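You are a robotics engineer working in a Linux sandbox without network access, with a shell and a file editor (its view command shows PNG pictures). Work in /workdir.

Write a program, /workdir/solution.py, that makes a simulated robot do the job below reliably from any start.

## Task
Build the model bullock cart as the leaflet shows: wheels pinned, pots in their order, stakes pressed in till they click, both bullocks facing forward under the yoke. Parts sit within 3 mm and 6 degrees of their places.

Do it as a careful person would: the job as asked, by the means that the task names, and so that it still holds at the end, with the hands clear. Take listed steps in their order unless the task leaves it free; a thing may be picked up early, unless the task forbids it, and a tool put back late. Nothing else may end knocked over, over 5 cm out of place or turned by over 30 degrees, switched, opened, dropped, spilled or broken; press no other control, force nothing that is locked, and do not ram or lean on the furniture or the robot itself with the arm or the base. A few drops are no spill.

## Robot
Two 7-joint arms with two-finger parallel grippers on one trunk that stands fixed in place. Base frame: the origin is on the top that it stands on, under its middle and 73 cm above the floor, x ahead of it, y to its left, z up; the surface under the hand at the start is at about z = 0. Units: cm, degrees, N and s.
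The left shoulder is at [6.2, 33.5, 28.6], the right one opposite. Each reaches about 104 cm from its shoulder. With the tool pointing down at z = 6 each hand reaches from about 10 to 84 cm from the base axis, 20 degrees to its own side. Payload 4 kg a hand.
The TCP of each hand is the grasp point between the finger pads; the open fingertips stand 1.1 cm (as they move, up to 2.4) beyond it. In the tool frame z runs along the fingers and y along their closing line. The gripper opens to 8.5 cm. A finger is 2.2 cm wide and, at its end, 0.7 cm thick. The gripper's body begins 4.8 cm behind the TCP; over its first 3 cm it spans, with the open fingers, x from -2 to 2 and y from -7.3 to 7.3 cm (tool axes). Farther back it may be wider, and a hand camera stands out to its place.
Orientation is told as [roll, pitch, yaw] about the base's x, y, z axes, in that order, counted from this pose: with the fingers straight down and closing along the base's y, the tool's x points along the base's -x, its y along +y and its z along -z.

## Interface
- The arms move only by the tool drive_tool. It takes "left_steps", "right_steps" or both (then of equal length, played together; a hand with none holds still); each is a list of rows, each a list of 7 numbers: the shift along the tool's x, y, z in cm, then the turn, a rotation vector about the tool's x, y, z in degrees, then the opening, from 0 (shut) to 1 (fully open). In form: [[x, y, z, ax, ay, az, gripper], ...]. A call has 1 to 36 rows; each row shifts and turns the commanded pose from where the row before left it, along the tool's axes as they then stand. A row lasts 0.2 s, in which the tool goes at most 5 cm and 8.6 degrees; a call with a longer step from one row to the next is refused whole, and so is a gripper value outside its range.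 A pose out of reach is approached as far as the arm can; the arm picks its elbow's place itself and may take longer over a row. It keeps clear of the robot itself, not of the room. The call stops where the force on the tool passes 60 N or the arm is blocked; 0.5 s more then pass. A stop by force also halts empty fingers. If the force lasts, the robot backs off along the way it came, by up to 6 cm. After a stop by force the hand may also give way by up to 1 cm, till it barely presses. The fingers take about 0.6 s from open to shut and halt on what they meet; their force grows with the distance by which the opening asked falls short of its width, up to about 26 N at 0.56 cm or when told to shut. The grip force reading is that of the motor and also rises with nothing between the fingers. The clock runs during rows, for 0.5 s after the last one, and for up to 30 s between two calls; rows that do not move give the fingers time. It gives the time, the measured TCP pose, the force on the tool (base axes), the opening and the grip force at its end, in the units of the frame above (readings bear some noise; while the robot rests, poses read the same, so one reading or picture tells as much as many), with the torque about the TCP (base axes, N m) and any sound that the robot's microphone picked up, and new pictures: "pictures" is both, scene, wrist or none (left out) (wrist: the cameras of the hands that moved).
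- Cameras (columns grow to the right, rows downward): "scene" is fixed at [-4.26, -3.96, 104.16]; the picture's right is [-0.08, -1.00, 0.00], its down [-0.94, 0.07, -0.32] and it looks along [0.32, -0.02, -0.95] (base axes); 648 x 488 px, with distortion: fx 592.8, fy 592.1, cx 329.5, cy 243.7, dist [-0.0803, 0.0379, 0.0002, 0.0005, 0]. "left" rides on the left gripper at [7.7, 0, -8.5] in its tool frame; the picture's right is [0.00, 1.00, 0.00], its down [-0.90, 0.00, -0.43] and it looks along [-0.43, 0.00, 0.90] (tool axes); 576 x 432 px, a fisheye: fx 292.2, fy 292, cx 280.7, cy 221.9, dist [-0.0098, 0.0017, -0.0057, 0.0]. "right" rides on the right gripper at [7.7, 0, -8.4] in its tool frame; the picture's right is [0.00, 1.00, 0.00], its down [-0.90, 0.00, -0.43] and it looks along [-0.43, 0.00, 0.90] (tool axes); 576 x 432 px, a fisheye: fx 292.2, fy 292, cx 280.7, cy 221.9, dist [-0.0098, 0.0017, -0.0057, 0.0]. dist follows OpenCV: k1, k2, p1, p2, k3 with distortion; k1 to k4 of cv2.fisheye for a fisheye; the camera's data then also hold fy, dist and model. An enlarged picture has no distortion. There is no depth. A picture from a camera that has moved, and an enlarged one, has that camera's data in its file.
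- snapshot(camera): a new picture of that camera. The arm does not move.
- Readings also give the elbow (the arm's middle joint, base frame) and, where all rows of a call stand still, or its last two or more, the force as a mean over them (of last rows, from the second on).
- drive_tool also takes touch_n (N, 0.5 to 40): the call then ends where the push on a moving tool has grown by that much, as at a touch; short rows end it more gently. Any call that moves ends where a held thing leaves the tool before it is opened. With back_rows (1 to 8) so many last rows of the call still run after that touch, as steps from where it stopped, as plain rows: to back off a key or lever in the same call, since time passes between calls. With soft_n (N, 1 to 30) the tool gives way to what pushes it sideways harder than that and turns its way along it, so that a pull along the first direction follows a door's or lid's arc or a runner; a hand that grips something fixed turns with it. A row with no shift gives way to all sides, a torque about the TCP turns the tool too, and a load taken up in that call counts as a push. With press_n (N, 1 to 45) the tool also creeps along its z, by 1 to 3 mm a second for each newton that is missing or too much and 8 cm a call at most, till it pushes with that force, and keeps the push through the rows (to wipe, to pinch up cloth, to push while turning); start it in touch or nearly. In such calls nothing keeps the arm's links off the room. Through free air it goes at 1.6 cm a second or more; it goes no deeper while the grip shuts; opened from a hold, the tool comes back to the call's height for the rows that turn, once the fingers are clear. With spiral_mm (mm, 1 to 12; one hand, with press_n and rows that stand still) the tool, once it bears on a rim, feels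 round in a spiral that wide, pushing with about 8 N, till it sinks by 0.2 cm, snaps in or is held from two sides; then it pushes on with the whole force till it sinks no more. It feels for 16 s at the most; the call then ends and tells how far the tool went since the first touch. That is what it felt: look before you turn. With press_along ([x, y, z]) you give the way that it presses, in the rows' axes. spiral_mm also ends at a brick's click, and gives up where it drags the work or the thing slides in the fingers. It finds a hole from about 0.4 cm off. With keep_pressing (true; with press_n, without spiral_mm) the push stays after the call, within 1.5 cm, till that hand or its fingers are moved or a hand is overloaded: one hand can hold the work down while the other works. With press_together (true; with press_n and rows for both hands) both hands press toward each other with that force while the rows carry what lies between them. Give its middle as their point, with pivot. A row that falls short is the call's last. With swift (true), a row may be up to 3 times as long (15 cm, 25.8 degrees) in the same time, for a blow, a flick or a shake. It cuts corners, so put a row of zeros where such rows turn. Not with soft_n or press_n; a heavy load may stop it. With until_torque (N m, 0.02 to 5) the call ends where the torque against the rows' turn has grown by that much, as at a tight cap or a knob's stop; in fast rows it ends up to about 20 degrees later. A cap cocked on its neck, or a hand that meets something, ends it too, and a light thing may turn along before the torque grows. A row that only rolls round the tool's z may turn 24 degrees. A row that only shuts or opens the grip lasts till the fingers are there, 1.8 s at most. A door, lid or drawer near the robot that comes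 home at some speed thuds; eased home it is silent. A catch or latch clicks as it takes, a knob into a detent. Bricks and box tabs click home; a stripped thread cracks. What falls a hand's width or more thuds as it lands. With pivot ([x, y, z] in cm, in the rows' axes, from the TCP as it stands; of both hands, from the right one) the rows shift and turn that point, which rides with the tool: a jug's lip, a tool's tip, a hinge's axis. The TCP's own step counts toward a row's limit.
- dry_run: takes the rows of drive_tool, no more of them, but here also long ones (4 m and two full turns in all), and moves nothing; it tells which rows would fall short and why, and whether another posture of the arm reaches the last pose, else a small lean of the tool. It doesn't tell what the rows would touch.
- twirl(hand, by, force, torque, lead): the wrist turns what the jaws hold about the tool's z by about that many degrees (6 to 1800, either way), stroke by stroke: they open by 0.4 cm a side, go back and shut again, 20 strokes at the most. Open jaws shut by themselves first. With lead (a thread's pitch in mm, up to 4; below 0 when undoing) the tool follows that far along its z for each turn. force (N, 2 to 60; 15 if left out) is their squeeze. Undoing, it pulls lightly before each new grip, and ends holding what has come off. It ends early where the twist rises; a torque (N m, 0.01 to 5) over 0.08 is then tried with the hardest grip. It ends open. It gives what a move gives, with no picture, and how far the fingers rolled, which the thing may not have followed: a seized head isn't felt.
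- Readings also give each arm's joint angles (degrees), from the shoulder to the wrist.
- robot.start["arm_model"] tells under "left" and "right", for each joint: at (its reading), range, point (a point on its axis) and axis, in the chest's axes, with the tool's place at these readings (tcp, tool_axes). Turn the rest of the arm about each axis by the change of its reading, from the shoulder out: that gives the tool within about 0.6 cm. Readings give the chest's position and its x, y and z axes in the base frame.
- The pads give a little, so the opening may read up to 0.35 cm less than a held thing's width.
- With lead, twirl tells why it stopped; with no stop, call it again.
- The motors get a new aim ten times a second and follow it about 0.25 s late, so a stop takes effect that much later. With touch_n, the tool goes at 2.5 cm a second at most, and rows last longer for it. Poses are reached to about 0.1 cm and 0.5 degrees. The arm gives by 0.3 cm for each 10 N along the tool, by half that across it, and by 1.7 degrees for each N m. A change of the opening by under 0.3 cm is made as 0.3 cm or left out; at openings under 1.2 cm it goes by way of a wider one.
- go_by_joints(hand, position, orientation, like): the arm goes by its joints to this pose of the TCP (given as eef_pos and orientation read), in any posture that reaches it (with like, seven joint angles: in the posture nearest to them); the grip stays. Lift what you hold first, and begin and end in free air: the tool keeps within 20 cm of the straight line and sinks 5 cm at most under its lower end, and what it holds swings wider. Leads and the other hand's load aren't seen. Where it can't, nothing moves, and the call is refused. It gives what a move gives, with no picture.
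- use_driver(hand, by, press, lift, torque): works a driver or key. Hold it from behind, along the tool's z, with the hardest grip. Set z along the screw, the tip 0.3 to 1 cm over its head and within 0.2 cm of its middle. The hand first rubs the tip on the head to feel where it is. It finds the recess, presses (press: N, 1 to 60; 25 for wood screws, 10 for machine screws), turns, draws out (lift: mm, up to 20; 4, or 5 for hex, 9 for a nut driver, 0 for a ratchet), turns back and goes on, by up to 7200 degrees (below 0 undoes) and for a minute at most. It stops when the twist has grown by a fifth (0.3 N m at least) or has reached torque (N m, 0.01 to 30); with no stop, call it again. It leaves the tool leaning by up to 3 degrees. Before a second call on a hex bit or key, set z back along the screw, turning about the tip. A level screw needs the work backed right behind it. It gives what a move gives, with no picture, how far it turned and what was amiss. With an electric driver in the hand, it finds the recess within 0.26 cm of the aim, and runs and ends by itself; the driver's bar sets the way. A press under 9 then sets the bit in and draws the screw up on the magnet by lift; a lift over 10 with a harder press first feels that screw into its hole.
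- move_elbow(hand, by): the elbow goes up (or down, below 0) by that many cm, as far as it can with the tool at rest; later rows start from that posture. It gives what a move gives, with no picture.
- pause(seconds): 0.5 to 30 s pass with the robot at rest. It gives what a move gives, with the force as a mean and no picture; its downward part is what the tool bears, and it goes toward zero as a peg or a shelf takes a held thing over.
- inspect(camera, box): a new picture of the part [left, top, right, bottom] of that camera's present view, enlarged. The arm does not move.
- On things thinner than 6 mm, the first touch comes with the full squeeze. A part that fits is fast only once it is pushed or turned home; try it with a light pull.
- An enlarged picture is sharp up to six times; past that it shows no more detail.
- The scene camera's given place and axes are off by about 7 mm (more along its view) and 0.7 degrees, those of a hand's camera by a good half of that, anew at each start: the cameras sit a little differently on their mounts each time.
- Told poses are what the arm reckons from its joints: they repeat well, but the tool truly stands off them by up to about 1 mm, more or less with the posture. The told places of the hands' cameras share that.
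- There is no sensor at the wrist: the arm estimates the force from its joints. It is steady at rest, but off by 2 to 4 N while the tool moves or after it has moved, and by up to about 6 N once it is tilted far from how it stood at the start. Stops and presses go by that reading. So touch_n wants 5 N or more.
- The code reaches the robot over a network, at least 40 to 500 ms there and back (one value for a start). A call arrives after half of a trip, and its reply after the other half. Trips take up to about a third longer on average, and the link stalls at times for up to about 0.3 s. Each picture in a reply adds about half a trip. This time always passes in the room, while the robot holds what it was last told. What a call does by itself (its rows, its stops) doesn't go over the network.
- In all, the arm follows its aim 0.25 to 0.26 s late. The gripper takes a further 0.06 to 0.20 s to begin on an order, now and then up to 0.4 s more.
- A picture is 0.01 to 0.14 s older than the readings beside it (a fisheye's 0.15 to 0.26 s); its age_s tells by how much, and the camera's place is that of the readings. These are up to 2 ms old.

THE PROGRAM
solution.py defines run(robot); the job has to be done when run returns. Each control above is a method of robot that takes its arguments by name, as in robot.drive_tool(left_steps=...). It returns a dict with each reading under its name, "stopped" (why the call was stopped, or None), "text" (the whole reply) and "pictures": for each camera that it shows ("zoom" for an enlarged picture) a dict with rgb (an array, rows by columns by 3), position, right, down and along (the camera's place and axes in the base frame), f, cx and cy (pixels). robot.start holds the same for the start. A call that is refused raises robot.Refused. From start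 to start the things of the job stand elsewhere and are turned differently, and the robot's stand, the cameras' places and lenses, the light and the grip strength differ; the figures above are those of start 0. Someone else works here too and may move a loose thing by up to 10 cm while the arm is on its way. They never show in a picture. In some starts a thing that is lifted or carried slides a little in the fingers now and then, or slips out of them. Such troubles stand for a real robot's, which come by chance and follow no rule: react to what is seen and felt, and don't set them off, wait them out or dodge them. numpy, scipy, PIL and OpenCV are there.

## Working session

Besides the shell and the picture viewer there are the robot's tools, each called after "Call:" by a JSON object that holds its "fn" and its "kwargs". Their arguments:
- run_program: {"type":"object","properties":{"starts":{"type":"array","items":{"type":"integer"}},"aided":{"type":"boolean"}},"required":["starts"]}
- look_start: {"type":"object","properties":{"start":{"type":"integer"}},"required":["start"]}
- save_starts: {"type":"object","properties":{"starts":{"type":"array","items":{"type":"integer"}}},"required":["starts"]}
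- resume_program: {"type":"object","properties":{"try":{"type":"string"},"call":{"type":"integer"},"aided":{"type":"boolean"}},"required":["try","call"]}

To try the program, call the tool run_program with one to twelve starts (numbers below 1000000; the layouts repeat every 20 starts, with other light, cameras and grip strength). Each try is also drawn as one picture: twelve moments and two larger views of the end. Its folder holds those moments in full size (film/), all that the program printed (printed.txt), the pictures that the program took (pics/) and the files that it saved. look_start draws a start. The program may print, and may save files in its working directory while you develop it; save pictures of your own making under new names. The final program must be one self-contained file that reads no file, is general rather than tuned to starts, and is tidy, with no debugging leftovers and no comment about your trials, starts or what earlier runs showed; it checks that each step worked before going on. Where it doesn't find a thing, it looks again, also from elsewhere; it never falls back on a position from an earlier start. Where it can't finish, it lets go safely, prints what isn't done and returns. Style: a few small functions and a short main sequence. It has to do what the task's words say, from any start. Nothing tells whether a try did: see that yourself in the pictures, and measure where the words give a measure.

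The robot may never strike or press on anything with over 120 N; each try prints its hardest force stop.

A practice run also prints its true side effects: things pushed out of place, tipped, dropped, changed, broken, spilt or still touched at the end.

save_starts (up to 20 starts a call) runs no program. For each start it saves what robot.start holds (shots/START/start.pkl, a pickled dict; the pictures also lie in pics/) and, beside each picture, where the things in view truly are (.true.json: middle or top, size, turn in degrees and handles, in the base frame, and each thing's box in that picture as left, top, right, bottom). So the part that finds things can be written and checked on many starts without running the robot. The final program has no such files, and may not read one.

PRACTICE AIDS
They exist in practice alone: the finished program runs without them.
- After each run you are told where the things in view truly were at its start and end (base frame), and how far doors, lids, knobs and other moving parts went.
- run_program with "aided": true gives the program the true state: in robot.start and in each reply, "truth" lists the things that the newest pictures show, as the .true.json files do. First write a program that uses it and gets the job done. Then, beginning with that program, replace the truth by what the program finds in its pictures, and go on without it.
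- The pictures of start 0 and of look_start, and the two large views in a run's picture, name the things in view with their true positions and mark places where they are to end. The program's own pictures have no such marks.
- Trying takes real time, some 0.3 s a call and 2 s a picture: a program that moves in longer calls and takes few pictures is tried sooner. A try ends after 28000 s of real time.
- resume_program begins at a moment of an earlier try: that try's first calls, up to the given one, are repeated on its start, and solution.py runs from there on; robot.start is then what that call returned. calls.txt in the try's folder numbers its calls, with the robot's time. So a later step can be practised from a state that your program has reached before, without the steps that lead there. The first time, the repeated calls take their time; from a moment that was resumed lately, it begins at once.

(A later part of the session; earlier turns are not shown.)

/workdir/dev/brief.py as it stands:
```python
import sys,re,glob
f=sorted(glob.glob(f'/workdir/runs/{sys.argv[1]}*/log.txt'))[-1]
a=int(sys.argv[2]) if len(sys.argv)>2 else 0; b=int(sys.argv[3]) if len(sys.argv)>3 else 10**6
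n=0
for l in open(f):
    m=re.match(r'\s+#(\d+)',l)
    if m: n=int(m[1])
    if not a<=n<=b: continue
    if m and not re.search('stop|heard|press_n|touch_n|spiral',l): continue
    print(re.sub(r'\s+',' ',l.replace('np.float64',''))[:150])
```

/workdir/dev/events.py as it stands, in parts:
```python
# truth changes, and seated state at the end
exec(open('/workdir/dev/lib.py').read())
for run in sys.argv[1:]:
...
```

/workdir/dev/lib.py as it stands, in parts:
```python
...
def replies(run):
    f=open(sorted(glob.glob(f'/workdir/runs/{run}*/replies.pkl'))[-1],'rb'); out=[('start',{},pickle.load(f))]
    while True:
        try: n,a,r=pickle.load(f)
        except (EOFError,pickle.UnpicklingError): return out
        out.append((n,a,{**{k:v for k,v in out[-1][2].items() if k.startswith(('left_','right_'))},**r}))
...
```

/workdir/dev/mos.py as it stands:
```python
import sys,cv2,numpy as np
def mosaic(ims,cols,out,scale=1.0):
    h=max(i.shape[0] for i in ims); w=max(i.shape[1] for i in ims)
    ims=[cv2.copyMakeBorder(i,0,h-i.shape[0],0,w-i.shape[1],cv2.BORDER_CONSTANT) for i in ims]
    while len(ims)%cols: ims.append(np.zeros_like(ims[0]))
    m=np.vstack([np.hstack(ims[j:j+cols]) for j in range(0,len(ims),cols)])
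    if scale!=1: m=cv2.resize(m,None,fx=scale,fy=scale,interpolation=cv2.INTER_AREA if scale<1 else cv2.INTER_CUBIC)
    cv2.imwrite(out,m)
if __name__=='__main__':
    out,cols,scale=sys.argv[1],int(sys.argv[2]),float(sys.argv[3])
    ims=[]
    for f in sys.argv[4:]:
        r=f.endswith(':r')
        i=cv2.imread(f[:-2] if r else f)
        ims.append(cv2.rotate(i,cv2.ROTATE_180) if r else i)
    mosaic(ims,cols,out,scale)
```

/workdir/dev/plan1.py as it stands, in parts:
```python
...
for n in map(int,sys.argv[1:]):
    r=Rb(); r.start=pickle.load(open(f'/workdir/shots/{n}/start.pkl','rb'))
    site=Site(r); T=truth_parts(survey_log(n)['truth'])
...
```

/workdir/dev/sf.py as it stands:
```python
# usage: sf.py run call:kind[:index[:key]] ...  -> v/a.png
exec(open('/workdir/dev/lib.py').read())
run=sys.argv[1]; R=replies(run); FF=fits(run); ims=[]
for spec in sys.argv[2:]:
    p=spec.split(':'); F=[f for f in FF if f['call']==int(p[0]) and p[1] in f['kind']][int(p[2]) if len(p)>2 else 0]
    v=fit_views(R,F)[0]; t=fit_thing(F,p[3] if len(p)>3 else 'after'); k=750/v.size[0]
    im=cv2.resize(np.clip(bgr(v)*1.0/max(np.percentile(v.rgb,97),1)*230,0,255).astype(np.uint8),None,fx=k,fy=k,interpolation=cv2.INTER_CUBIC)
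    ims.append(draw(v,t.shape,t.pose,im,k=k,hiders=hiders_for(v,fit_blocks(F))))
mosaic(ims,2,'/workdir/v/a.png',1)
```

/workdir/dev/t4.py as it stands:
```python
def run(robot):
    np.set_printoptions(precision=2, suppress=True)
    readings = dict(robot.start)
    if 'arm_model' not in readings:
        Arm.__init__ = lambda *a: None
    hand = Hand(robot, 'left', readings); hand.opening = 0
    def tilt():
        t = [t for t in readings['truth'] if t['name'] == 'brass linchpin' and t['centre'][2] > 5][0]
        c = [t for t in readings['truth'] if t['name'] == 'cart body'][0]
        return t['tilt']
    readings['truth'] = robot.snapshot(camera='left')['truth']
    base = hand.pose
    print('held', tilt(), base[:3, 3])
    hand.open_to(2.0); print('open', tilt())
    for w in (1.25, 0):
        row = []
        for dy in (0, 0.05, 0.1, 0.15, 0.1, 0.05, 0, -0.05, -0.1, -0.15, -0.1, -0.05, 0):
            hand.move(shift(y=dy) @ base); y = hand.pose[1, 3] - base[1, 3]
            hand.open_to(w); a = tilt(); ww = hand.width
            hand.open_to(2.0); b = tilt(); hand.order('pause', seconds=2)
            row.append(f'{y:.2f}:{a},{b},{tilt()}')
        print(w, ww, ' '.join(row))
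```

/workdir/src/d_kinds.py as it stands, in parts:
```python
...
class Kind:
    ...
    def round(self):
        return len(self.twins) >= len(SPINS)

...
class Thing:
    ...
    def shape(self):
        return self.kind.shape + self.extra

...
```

Call:
{"fn": "run_program", "kwargs": {"starts": [2,3,4,5,6,7], "aided": true}}

```text
start 2: the program ran to its end; ended at 451 s after 282 calls; force stops 0; side effects: none; picture: runs/014_start2/film.png
truly, at the start (base frame, cm): cart body middle [35.8, -4.5, 4.8], turned 93.0 degrees; cart wheel middle [22.6, 21.0, 5.1], turned 0.0 degrees; brass linchpin middle [27.4, 26.5, 2.2], turned 0.0 degrees; side rail middle [26.0, -41.8, 1.1], turned 0.0 degrees; toy bullock middle [24.5, -33.0, 5.1], turned 0.0 degrees; cart wheel middle [36.6, 21.1, 5.1], turned 0.0 degrees; brass linchpin middle [31.8, 26.5, 2.2], turned 0.0 degrees; side rail middle [26.0, -37.6, 1.1], turned 0.0 degrees; toy bullock middle [24.5, -27.8, 5.1], turned 0.0 degrees; orange pot middle [41.5, -28.6, 3.1], turned 0.0 degrees; purple pot middle [41.5, -41.0, 3.1], turned 0.0 degrees; teal pot middle [41.5, -34.8, 3.1], turned 0.0 degrees; red yoke middle [36.6, -32.3, 1.1], turned 0.0 degrees; yellow stake middle [18.6, 33.2, 3.5], turned 0.0 degrees; yellow stake middle [23.0, 33.2, 3.5], turned 0.0 degrees; yellow stake middle [27.4, 33.2, 3.5], turned 0.0 degrees
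truly, at the end (base frame, cm): cart body middle [35.8, -4.5, 4.8], turned 93.0 degrees; cart wheel middle [30.5, -13.2, 6.3], turned -88.0 degrees; brass linchpin middle [28.6, -13.4, 6.7], turned -178.0 degrees; side rail middle [26.0, -41.8, 1.1], turned 0.0 degrees; toy bullock middle [24.5, -33.0, 5.1], turned 0.0 degrees; cart wheel middle [42.0, -12.7, 6.3], turned -87.0 degrees; brass linchpin middle [43.8, -12.6, 6.8], turned 17.0 degrees; side rail middle [26.0, -37.6, 1.1], turned 0.0 degrees; toy bullock middle [24.5, -27.8, 5.1], turned 0.0 degrees; orange pot middle [36.4, -17.6, 10.2], turned 18.0 degrees; purple pot middle [36.2, -13.1, 10.2], turned 47.0 degrees; teal pot middle [36.0, -8.3, 10.2], turned 48.0 degrees; red yoke middle [36.6, -32.3, 1.1], turned 0.0 degrees; yellow stake middle [18.5, 33.2, 3.5], turned 0.0 degrees; yellow stake middle [22.9, 33.2, 3.5], turned 0.0 degrees; yellow stake middle [27.3, 33.2, 3.5], turned 0.0 degrees
<run_path>.Trouble: the stake is not in the hand

start 3: the program ran to its end; ended at 31 s after 12 calls; force stops 0; side effects: none; picture: runs/014_start3/film.png
truly, at the start (base frame, cm): cart body middle [35.5, 0.6, 4.8], turned -96.0 degrees; cart wheel middle [29.7, 25.7, 5.1], turned 2.0 degrees; brass linchpin middle [34.3, 31.4, 2.2], turned 2.0 degrees; side rail middle [31.7, -39.5, 1.1], turned 5.0 degrees; toy bullock middle [29.5, -30.9, 5.1], turned 5.0 degrees; cart wheel middle [43.7, 26.2, 5.1], turned 2.0 degrees; brass linchpin middle [38.7, 31.5, 2.2], turned 2.0 degrees; side rail middle [31.3, -35.3, 1.1], turned 5.0 degrees; toy bullock middle [29.0, -25.7, 5.1], turned 5.0 degrees; orange pot middle [46.0, -25.1, 3.1], turned 5.0 degrees; purple pot middle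 [47.0, -37.4, 3.1], turned 5.0 degrees; teal pot middle [46.5, -31.2, 3.1], turned 5.0 degrees; red yoke middle [41.4, -29.2, 1.1], turned 5.0 degrees; yellow stake middle [25.3, 37.7, 3.5], turned 2.0 degrees; yellow stake middle [29.7, 37.9, 3.5], turned 2.0 degrees; yellow stake middle [34.1, 38.1, 3.5], turned 2.0 degrees
truly, at the end (base frame, cm): cart body middle [35.5, 0.6, 4.8], turned -96.0 degrees; cart wheel middle [29.7, 25.7, 5.1], turned 2.0 degrees; brass linchpin middle [34.3, 31.4, 2.2], turned 2.0 degrees; side rail middle [31.7, -39.5, 1.1], turned 5.0 degrees; toy bullock middle [29.5, -30.9, 5.1], turned 5.0 degrees; cart wheel middle [43.7, 26.2, 5.1], turned 2.0 degrees; brass linchpin middle [38.7, 31.5, 2.2], turned 2.0 degrees; side rail middle [31.3, -35.3, 1.1], turned 5.0 degrees; toy bullock middle [29.0, -25.7, 5.1], turned 5.0 degrees; orange pot middle [46.0, -25.1, 3.1], turned 5.0 degrees; purple pot middle [47.0, -37.4, 3.1], turned 5.0 degrees; teal pot middle [46.5, -31.2, 3.1], turned 5.0 degrees; red yoke middle [41.4, -29.2, 1.1], turned 5.0 degrees; yellow stake middle [25.3, 37.7, 3.5], turned 2.0 degrees; yellow stake middle [29.7, 37.9, 3.5], turned 2.0 degrees; yellow stake middle [34.1, 38.1, 3.5], turned 2.0 degrees
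<run_path>.Trouble: the right hand was stopped: stopped in row 17 (right hand): the arm was blocked (upper arm on something outside); the commanded pose is now the measured one

start 4: the program ran to its end; ended at 540 s after 328 calls; force stops 0; side effects: none; picture: runs/014_start4/film.png
truly, at the start (base frame, cm): cart body middle [36.1, -14.9, 4.8], turned -94.0 degrees; cart wheel middle [29.8, 9.2, 5.1], turned 5.0 degrees; brass linchpin middle [34.1, 15.1, 2.2], turned 5.0 degrees; side rail middle [31.7, -54.5, 1.1], turned 5.0 degrees; toy bullock middle [29.5, -45.9, 5.1], turned 5.0 degrees; cart wheel middle [43.7, 10.5, 5.1], turned 5.0 degrees; brass linchpin middle [38.4, 15.5, 2.2], turned 5.0 degrees; side rail middle [31.3, -50.3, 1.1], turned 5.0 degrees; toy bullock middle [29.1, -40.7, 5.1], turned 5.0 degrees; orange pot middle [46.0, -40.1, 3.1], turned 5.0 degrees; purple pot middle [47.1, -52.4, 3.1], turned 5.0 degrees; teal pot middle [46.6, -46.2, 3.1], turned 5.0 degrees; red yoke middle [41.5, -44.2, 1.1], turned 5.0 degrees; yellow stake middle [24.7, 20.9, 3.5], turned 5.0 degrees; yellow stake middle [29.0, 21.4, 3.5], turned 5.0 degrees; yellow stake middle [33.4, 21.8, 3.5], turned 5.0 degrees
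truly, at the end (base frame, cm): cart body middle [36.2, -14.9, 4.8], turned -94.0 degrees; cart wheel middle [42.4, -6.8, 6.3], turned -94.0 degrees; brass linchpin middle [44.3, -6.8, 6.7], turned 32.0 degrees; side rail middle [31.7, -54.5, 1.1], turned 5.0 degrees; toy bullock middle [29.5, -45.9, 5.1], turned 5.0 degrees; cart wheel middle [31.0, -6.0, 6.3], turned -94.0 degrees; brass linchpin middle [29.1, -5.9, 6.8], turned 32.0 degrees; side rail middle [31.3, -50.3, 1.1], turned 5.0 degrees; toy bullock middle [29.1, -40.7, 5.1], turned 5.0 degrees; orange pot middle [37.0, -1.8, 10.2], turned 61.0 degrees; purple pot middle [36.6, -6.3, 10.2], turned 76.0 degrees; teal pot middle [36.4, -11.0, 10.2], turned 61.0 degrees; red yoke middle [41.5, -44.2, 1.1], turned 5.0 degrees; yellow stake middle [24.7, 21.0, 3.5], turned 5.0 degrees; yellow stake middle [29.0, 21.4, 3.5], turned 5.0 degrees; yellow stake middle [40.3, -0.6, 10.5], turned 39.0 degrees
<run_path>.Trouble: the stake did not click

start 5: the program ran to its end; ended at 256 s after 133 calls; force stops 0; side effects: none; picture: runs/014_start5/film.png
truly, at the start (base frame, cm): cart body middle [32.0, 0.3, 4.8], turned -102.0 degrees; cart wheel middle [24.8, 24.8, 5.1], turned 0.0 degrees; brass linchpin middle [29.6, 30.3, 2.2], turned 0.0 degrees; side rail middle [25.9, -37.3, 1.1], turned 1.0 degrees; toy bullock middle [24.3, -28.5, 5.1], turned 1.0 degrees; cart wheel middle [38.8, 24.8, 5.1], turned 0.0 degrees; brass linchpin middle [34.0, 30.3, 2.2], turned 0.0 degrees; side rail middle [25.8, -33.1, 1.1], turned 1.0 degrees; toy bullock middle [24.2, -23.3, 5.1], turned 1.0 degrees; orange pot middle [41.2, -23.9, 3.1], turned 1.0 degrees; purple pot middle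 [41.3, -36.3, 3.1], turned 1.0 degrees; teal pot middle [41.3, -30.1, 3.1], turned 1.0 degrees; red yoke middle [36.3, -27.6, 1.1], turned 1.0 degrees; yellow stake middle [20.8, 37.0, 3.5], turned 0.0 degrees; yellow stake middle [25.2, 37.0, 3.5], turned 0.0 degrees; yellow stake middle [29.6, 37.0, 3.5], turned 0.0 degrees
truly, at the end (base frame, cm): cart body middle [32.0, 0.3, 4.8], turned -102.0 degrees; cart wheel middle [39.3, 7.4, 6.3], turned -102.0 degrees; brass linchpin middle [29.6, 30.3, 2.2], turned 0.0 degrees; side rail middle [25.9, -37.3, 1.1], turned 1.0 degrees; toy bullock middle [24.3, -28.5, 5.1], turned 1.0 degrees; cart wheel middle [28.1, 9.8, 6.3], turned -102.0 degrees; brass linchpin middle [26.2, 10.2, 6.7], turned -42.0 degrees; side rail middle [25.8, -33.1, 1.1], turned 1.0 degrees; toy bullock middle [24.2, -23.3, 5.1], turned 1.0 degrees; orange pot middle [41.2, -23.9, 3.1], turned 1.0 degrees; purple pot middle [41.3, -36.3, 3.1], turned 1.0 degrees; teal pot middle [41.3, -30.1, 3.1], turned 1.0 degrees; red yoke middle [36.3, -27.6, 1.1], turned 1.0 degrees; yellow stake middle [20.8, 37.0, 3.5], turned 0.0 degrees; yellow stake middle [25.2, 37.0, 3.5], turned 0.0 degrees; yellow stake middle [29.6, 37.0, 3.5], turned 0.0 degrees
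<run_path>.Trouble: the linchpin does not sit in its place

start 6: the program ran to its end; ended at 534 s after 399 calls; force stops 0; side effects: none; picture: runs/014_start6/film.png
truly, at the start (base frame, cm): cart body middle [37.1, -3.7, 4.8], turned -87.0 degrees; cart wheel middle [28.2, 20.7, 5.1], turned -1.0 degrees; brass linchpin middle [33.1, 26.1, 2.2], turned -1.0 degrees; side rail middle [31.3, -41.6, 1.1], turned -1.0 degrees; toy bullock middle [29.9, -32.8, 5.1], turned -1.0 degrees; cart wheel middle [42.2, 20.5, 5.1], turned -1.0 degrees; brass linchpin middle [37.5, 26.1, 2.2], turned -1.0 degrees; side rail middle [31.3, -37.4, 1.1], turned -1.0 degrees; toy bullock middle [30.0, -27.6, 5.1], turned -1.0 degrees; orange pot middle [46.9, -28.6, 3.1], turned -1.0 degrees; purple pot middle [46.8, -41.0, 3.1], turned -1.0 degrees; teal pot middle [46.8, -34.8, 3.1], turned -1.0 degrees; red yoke middle [42.0, -32.2, 1.1], turned -1.0 degrees; yellow stake middle [24.5, 33.0, 3.5], turned -1.0 degrees; yellow stake middle [28.9, 32.9, 3.5], turned -1.0 degrees; yellow stake middle [33.3, 32.8, 3.5], turned -1.0 degrees
truly, at the end (base frame, cm): cart body middle [37.1, -3.7, 4.8], turned -87.0 degrees; cart wheel middle [42.5, 5.0, 6.3], turned -87.0 degrees; brass linchpin middle [44.4, 5.2, 6.7], turned 1.0 degrees; side rail middle [33.5, 4.6, 12.3], turned 93.0 degrees; toy bullock middle [29.9, -32.8, 5.1], turned -1.0 degrees; cart wheel middle [31.0, 4.5, 6.3], turned -87.0 degrees; brass linchpin middle [29.1, 4.5, 6.7], turned -43.0 degrees; side rail middle [31.3, -37.4, 1.1], turned -1.0 degrees; toy bullock middle [30.0, -27.6, 5.1], turned -1.0 degrees; orange pot middle [36.6, 9.4, 10.2], turned 45.0 degrees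; purple pot middle [36.7, 4.7, 10.2], turned 62.0 degrees; teal pot middle [36.9, 0.2, 10.2], turned 47.0 degrees; red yoke middle [42.0, -32.2, 1.1], turned -1.0 degrees; yellow stake middle [40.2, -1.1, 10.4], turned 2.0 degrees; yellow stake middle [39.9, 4.9, 10.4], turned -44.0 degrees; yellow stake middle [39.7, 10.9, 10.4], turned 1.0 degrees
<run_path>.Trouble: the cart is not where it was

start 7: the program ran to its end; ended at 673 s after 467 calls; force stops 0; side effects: none; picture: runs/014_start7/film.png
truly, at the start (base frame, cm): cart body middle [38.0, -13.1, 4.8], turned -90.0 degrees; cart wheel middle [27.6, 10.5, 5.1], turned -1.0 degrees; brass linchpin middle [32.5, 15.9, 2.2], turned -1.0 degrees; side rail middle [31.4, -54.5, 1.1], turned 7.0 degrees; toy bullock middle [29.0, -45.9, 5.1], turned 7.0 degrees; cart wheel middle [41.6, 10.2, 5.1], turned -1.0 degrees; brass linchpin middle [36.9, 15.8, 2.2], turned -1.0 degrees; side rail middle [30.9, -50.3, 1.1], turned 7.0 degrees; toy bullock middle [28.4, -40.7, 5.1], turned 7.0 degrees; orange pot middle [45.3, -39.6, 3.1], turned 7.0 degrees; purple pot middle [46.7, -51.9, 3.1], turned 7.0 degrees; teal pot middle [46.0, -45.7, 3.1], turned 7.0 degrees; red yoke middle [40.9, -43.8, 1.1], turned 7.0 degrees; yellow stake middle [23.8, 22.7, 3.5], turned -1.0 degrees; yellow stake middle [28.2, 22.7, 3.5], turned -1.0 degrees; yellow stake middle [32.6, 22.6, 3.5], turned -1.0 degrees
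truly, at the end (base frame, cm): cart body middle [38.1, -13.0, 4.8], turned -90.0 degrees; cart wheel middle [43.8, -4.5, 6.3], turned -90.0 degrees; brass linchpin middle [45.8, -4.5, 6.7], turned 14.0 degrees; side rail middle [34.8, -4.5, 12.3], turned 90.0 degrees; toy bullock middle [34.3, -20.5, 6.1], turned -90.0 degrees; cart wheel middle [32.4, -4.5, 6.3], turned -90.0 degrees; brass linchpin middle [30.4, -4.5, 6.7], turned 58.0 degrees; side rail middle [41.2, -4.5, 12.3], turned 90.0 degrees; toy bullock middle [41.9, -20.5, 6.1], turned -91.0 degrees; orange pot middle [38.0, 0.2, 10.2], turned 66.0 degrees; purple pot middle [38.0, -4.6, 10.2], turned 81.0 degrees; teal pot middle [38.1, -9.1, 10.2], turned 52.0 degrees; red yoke middle [33.2, -44.4, 1.1], turned 1.0 degrees; yellow stake middle [41.3, -10.5, 10.4], turned -90.0 degrees; yellow stake middle [41.3, -4.5, 10.4], turned -1.0 degrees; yellow stake middle [41.3, 1.5, 10.4], turned 44.0 degrees
<run_path>.Trouble: the yoke is not in the hand
```

```bash
cd /workdir && python3 - <<'EOF'
exec(open('/workdir/dev/lib.py').read())
R=replies('014_start3'); r=R[-1][2]
print([r[k] for k in ('right_eef_pos','right_joint angles','right_elbow','right_ft_force')], R[-2][2]['right_joint angles'],R[-2][2]['right_elbow'])
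for run in ('014_start2','014_start4','014_start6','014_start7','012_start0'):
    R=replies(run); print(run,R[12][2]['right_joint angles'],R[12][2]['right_elbow'],R[6][2]['left_elbow'])
print(R[0][2]['arm_model']['right']['range'])
EOF
python3 dev/mos.py v/a.png 2 0.8 runs/014_start3/pics/000_scene.png $(ls runs/014_start3/film/* | tail -1); ls runs/014_start3/film/ | tail -3
for s in "2 270" "4 318" "5 124" "6 393" "7 455"; do set -- $s; echo "--- $1"; python3 dev/brief.py 014_start$1 $2 | sed '/Traceback/,$d' | tail -7; done
```

```text
[[31.22, -41.1, 39.17], [-98.2, 29.8, -124.3, 99.3, 30.4, 96.4, -98.3], [1.62, -53.1, 65.3], [-1.2, -0.4, -2.9]] [-133.4, -27.1, -100.2, 85.6, -19.1, 101.2, -147.2] [18.6, -17.8, 65.79]
014_start2 [24.1, -8.3, 46.6, 109.4, 5.9, 76.6, 20.6] [1.21, -36.01, 70.3] [2.19, 33.8, 70.5]
014_start4 [-7.9, -5.2, 19.2, 108.8, 1.5, 76.2, 26.8] [2.28, -33.11, 70.48] [1.9, 34.09, 70.4]
014_start6 [44.4, 16.6, 62.0, 88.7, -10.4, 96.8, -161.8] [15.6, -24.81, 68.71] [2.6, 32.59, 70.51]
014_start7 [7.4, -6.1, 32.3, 109.0, 3.5, 76.5, 23.7] [1.99, -34.21, 70.51] [2.09, 33.69, 70.5]
012_start0 [20.5, -7.8, 43.2, 109.4, 5.7, 76.4, 20.7] [1.3, -35.5, 70.29] [2.59, 32.5, 70.49]
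[[-175.0, 175.0], [-126.0, 126.0], [-175.0, 175.0], [2.0, 145.0], [-175.0, 175.0], [-117.0, 117.0], [-175.0, 175.0]]
09_30s.png
10_31s.png
11_31s.png
--- 2
 #271 l 4r {'press_n': 20} [ 39.12 -12.84 15.38] [-0.5 0.3 92.8] F [-1. 3.2 17.6] w 0.0 heard: snap 
== fill stake [ 6. -3.2 8.5] call 272 
 fit stake mark 0.68 at [31.7 33.25 1.5 ] step [-0.05 0.02 -0. -0.11 0.04 0. ] 
 #278 l 4r {'touch_n': 9} [31.99 33.41 5.26] [ -0.1 -15.2 -149.8] F [ 2.8 -0.6 2.1] w 2.48 
 #282 l 18r [39.39 -6.68 18.98] [ -0.1 -14.7 -162.3] F [-0.1 0.7 -0.2] w 0.0 stopped in row 18 (left hand): the held thing left the tool; heard: thud 
--- 4
 fit cart mark 0.79 at [36.8 -6.34 -0. ] step [-0. 0.06 -0. 0.09 0.01 -0.1 ] 
 fit stake mark 0.71 at [40.31 -0.66 8.53] step [-0.06 -0.09 0.02 -0.38 0.37 0. ] 
 #325 l 4r {'press_n': 20} [40.35 -1.02 15.5 ] [ 0. 0.7 131.6] F [ 0.1 -0.8 16. ] w 0.0 
 #326 l 4r {'press_n': 32} [40.43 -1.09 15.46] [ -0.2 1.1 131.7] F [-0.8 1. 31.7] w 0.0 
 #327 l 4r {'press_n': 45} [40.48 -1.15 15.44] [ -0.2 1.3 131.7] F [-3.7 3.1 45.9] w 0.0 
--- 5
 fit linchpin mark 0.27 at [0.4 0.02 3.05] step [-0. 0. 0.03 0.03 2.12 -0. ] 
 fit linchpin mark 0.25 at [0.33 0.02 3.18] step [-0.07 0. -0.14 -0. 4.07 -0. ] 
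 fit linchpin mark 0.26 at [0.27 0.02 3.27] step [-0.13 0. -0.35 0.02 4.75 -0. ] 
 fit cart mark 0.95 at [33.73 8.6 -0.01] step [-0.01 0.03 -0.01 0.12 -0.13 0.05] 
 #129 l 8r {'touch_n': 8} [25.78 10.34 9.95] [ -0.1 0.2 168. ] F [-0.7 1.9 5.1] w 1.12 
 fit cart mark 0.95 at [33.74 8.61 -0.01] step [ 0. 0. -0.01 0.12 -0.12 -0.01] 
 fit linchpin mark 0.00 at [26.24 10.19 6.88] step [ 0. 0.02 0. -0.21 0.03 -0. ] 
--- 6
 fit rail mark 0.62 at [-2.25 0.01 2.71] step [-0. 0. 0. 0.02 0.01 -0.03] 
 fit rail mark 0.67 at [-2.32 0.01 2.81] step [-0.07 0. 0.09 0.11 -0.25 -0.03] 
 fit rail mark 0.68 at [-2.33 0.01 2.82] step [-0.08 0. -0.2 0.11 -0.38 -0.04] 
 fit rail mark 0.68 at [-2.34 0.01 2.83] step [-0.09 0. -0.49 0.1 -0.49 -0.04] 
 fit cart mark 0.63 at [36.75 4.74 -0.03] step [ 0.01 -0.04 -0.03 -0.02 -0.04 0.12] 
 #397 r 7r {'touch_n': 8} [33.4 6.88 14.51] [ 0.2 0. -87.5] F [ 0.4 -0.7 3.7] w 1.4 
 fit cart mark 0.34 at [36.64 4.81 0.01] step [-0.11 0.07 0.01 -0.07 -0.01 -1.21] 
--- 7
 #455 r 6r {'touch_n': 8} [ 41.96 -18.49 8.77] [ 0.3 -15.4 89.3] F [-1.1 2.2 5.4] w 2.0 
 fit cart mark 0.60 at [38.1 -4.56 -0.02] step [-0. 0. -0.02 0.07 0.06 0. ] 
 fit bullock mark 0.77 at [ 41.89 -18.66 1.51] step [ 0. 0.01 0.06 -0.63 0.24 -0.45] 
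== fill yoke [18.3 0. 8.1] call 459 
 fit yoke mark 0.66 at [ 40.86 -43.89 0.6 ] step [ 0.01 -0.13 -0. -0.03 -0.01 -0.07] 
 #465 r 5r {'touch_n': 9} [ 40.87 -43.87 3.41] [ 0. 0.1 96.7] F [-0.4 1.6 0.4] w 2.8 
```

View /workdir/v/a.png

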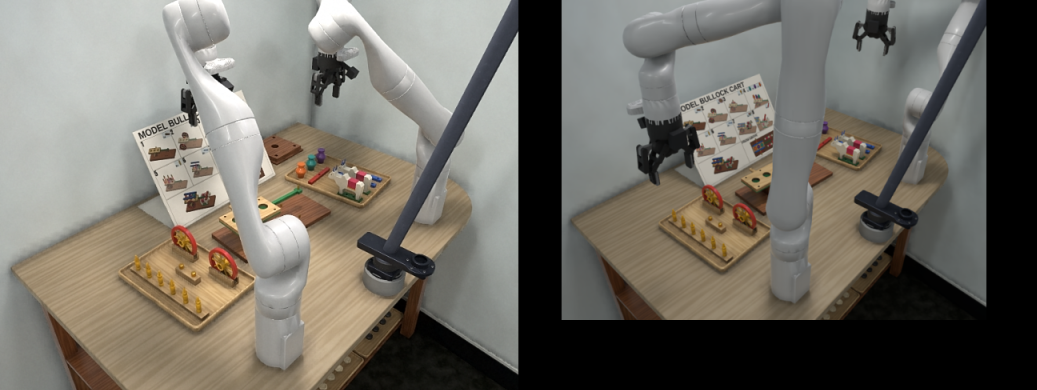

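```bash
cd /workdir && sed -n '/#317/,/#328/p' runs/014_start4/log.txt | cut -c1-150 | grep -v "fit stake mark.* 3\.[0-9]*\] step"; python3 - <<'EOF'
exec(open('/workdir/dev/lib.py').read())
for n in range(20):
    s=pickle.load(open(f'/workdir/shots/{n}/start.pkl','rb'))
    print(n,np.round(s['right_eef_pos']).astype(int),np.round(s['right_joint angles']).astype(int)[[0,1,2,4,6]],np.round(s['left_eef_pos']).astype(int),np.round(s['left_joint angles']).astype(int)[[0,1,2,4,6]])
for run in ('014_start2','014_start4','014_start6','014_start7','012_start0','012_start1'):
    R=replies(run); E=np.array([r['right_elbow'] for _,_,r in R]); J=np.array([r['right_joint angles'] for _,_,r in R]); print(run,E.min(0),np.abs(J[30:,2]).max(),np.abs([r['left_joint angles'][2] for _,_,r in R[30:]]).max())
R=replies('014_start4')
for i in (316,318,319,320,324,325,327): print(i,[(t['centre'],t['foot_top_z'],t['tilt']) for t in R[i][2]['truth'] if t['name']=='yellow stake' and t['centre'][2]>8])
R=replies('014_start2'); print([(t['centre'],t['tilt']) for t in R[-1][2]['truth'] if t['name']=='yellow stake'])
EOF
```

```text
   #317 l 4r {'touch_n': 8} [40.36 -0.6  12.5 ] [   0.    -0.1 -168.2] F [-1.1  1.9  1.9] w 1.2 stopped in row 4 (left hand): the force on the tool ch
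   #318 l 1r  [40.37 -0.61 12.49] [   0.    -0.1 -168.2] F [-0.9  1.8  1.2] w 2.04 
   #319 snapshot left 
  fit cart mark 0.79 at [36.8  -6.34 -0.  ] step [-0.    0.06 -0.    0.09  0.01 -0.1 ]
   #320 inspect left 
  fit stake mark 0.71 at [40.31 -0.66  8.53] step [-0.06 -0.09  0.02 -0.38  0.37  0.  ]
   #321 l 4r  [40.33 -0.65 17.53] [   0.    -0.1 -168.2] F [ 1.5 -1.3  0.3] w 2.04 
   #322 l 1r  [40.34 -0.66 17.49] [   0.    -0.1 -168.2] F [ 1.6 -1.3  0.3] w 0.0 
   #323 l 12r  [40.21 -0.72 17.16] [ -0.2  -0.4 131.1] F [ 1.  -0.5  1.8] w 0.0 
   #324 l 1r  [40.19 -0.71 16.16] [  0.2  -0.2 131.2] F [1.6 0.7 2.5] w 0.0 
   #325 l 4r {'press_n': 20} [40.35 -1.02 15.5 ] [  0.    0.7 131.6] F [ 0.1 -0.8 16. ] w 0.0 
   #326 l 4r {'press_n': 32} [40.43 -1.09 15.46] [ -0.2   1.1 131.7] F [-0.8  1.  31.7] w 0.0 
   #327 l 4r {'press_n': 45} [40.48 -1.15 15.44] [ -0.2   1.3 131.7] F [-3.7  3.1 45.9] w 0.0 
   #328 l 4r  [39.99 -0.41 18.28] [  0.2  -1.  131.1] F [0.6 0.6 2.8] w 0.0 
0 [ 47 -42  27] [  26   22   54  -19 -148] [46  4 36] [ 24  27 -22  10 137]
1 [ 44 -46  26] [  10   17   40  -12 -148] [54  3 28] [ 22  40 -22  14 139]
2 [ 47 -40  33] [  38   26   75  -25 -143] [46 -1 36] [ 41  30   0   0 140]
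3 [ 43 -33  27] [-128  -48  -76  -46 -125] [54  7 31] [ 14  37 -31  18 140]
4 [ 43 -60  34] [ -20   21   26   -9 -135] [46 -1 36] [ 44  30   7  -4 142]
5 [ 47 -28  26] [-40  41 -83  42 132] [44 12 31] [  8  21 -31  11 141]
6 [ 43 -33  29] [121 -39  83  39 137] [45  8 36] [ 20  22 -20   7 142]
7 [ 50 -55  29] [  -2   28   40  -18 -138] [46 -4 36] [ 44  33   3  -2 138]
8 [ 42 -62  32] [ -24   22   22   -8 -134] [54 -2 28] [ 32  42  -8   6 141]
9 [ 42 -46  31] [  19   13   49  -10 -149] [46 -1 36] [ 46  30  13  -6 144]
10 [ 39 -49  35] [   3    8   34   -5 -149] [54 -2 29] [ 29  44 -19  13 137]
11 [ 43 -17  34] [-10  17 -46  12 144] [43 16 33] [  4  16 -29   8 147]
12 [ 49 -53  33] [   3   26   47  -19 -138] [46 -1 36] [ 41  30   1   0 140]
13 [ 45 -61  26] [ -22   25   21   -9 -136] [37 -5 44] [ 48  27  -5   2 128]
14 [ 41 -42  32] [  50   23   90  -24 -136] [46 -5 36] [ 44  34   3  -2 138]
15 [ 45 -30  32] [-46  35 -86  35 140] [36 11 35] [ 16   9 -24   4 140]
16 [ 49 -51  34] [   7   25   49  -18 -140] [46  0 36] [ 40  29   1   0 141]
17 [ 40 -37  35] [108 -36  73  34 145] [46 -2 36] [ 35  32 -12   7 135]
18 [ 41 -60  31] [ -26   18   17   -5 -136] [54 -7 33] [ 37  50 -15  12 136]
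19 [ 40 -37  35] [109 -36  74  34 144] [46 -2 36] [ 44  31   6  -3 141]
014_start2 [  1.21 -36.01  65.09] 31.2 51.9
014_start4 [  2.28 -46.5   54.79] 58.4 40.1
014_start6 [  1.3  -54.67  61.58] 35.5 53.3
014_start7 [  1.99 -47.49  53.9 ] 41.6 41.6
012_start0 [ -1.29 -37.4   61.41] 39.0 69.7
012_start1 [  1.7  -38.    61.21] 44.6 66.6
316 [([40.3, -0.5, 11.3], [8.6, 13.9], 1)]
318 [([40.3, -0.6, 10.5], [7.9, 13.2], 0)]
319 [([40.3, -0.6, 10.5], [7.9, 13.2], 0)]
320 [([40.3, -0.6, 10.5], [7.9, 13.2], 0)]
324 [([40.3, -0.6, 10.5], [7.9, 13.2], 0)]
325 [([40.4, -0.8, 10.5], [7.8, 13.2], 5)]
327 [([40.4, -0.8, 10.5], [7.7, 13.2], 7)]
[([18.5, 33.2, 3.5], 0), ([22.9, 33.2, 3.5], 0), ([27.3, 33.2, 3.5], 0)]
```

```bash
cd /workdir && grep "snapshot\|inspect" runs/014_start5/log.txt | tail -1; grep "snapshot\|inspect" runs/014_start6/log.txt | tail -1; python3 dev/sf.py 014_start5 132:linch; mv v/a.png v/b.png; python3 dev/sf.py 014_start6 399:cart; python3 - <<'EOF'
import cv2,numpy as np
a=cv2.imread('/workdir/v/b.png')[:,:750]; b=cv2.imread('/workdir/v/a.png')[:,:750]
a=cv2.resize(a,(b.shape[0],b.shape[0]),interpolation=cv2.INTER_AREA)
cv2.imwrite('/workdir/v/a.png',np.hstack([a,b]))
EOF
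```

```text
   #132 inspect left 
   #399 snapshot right 
```

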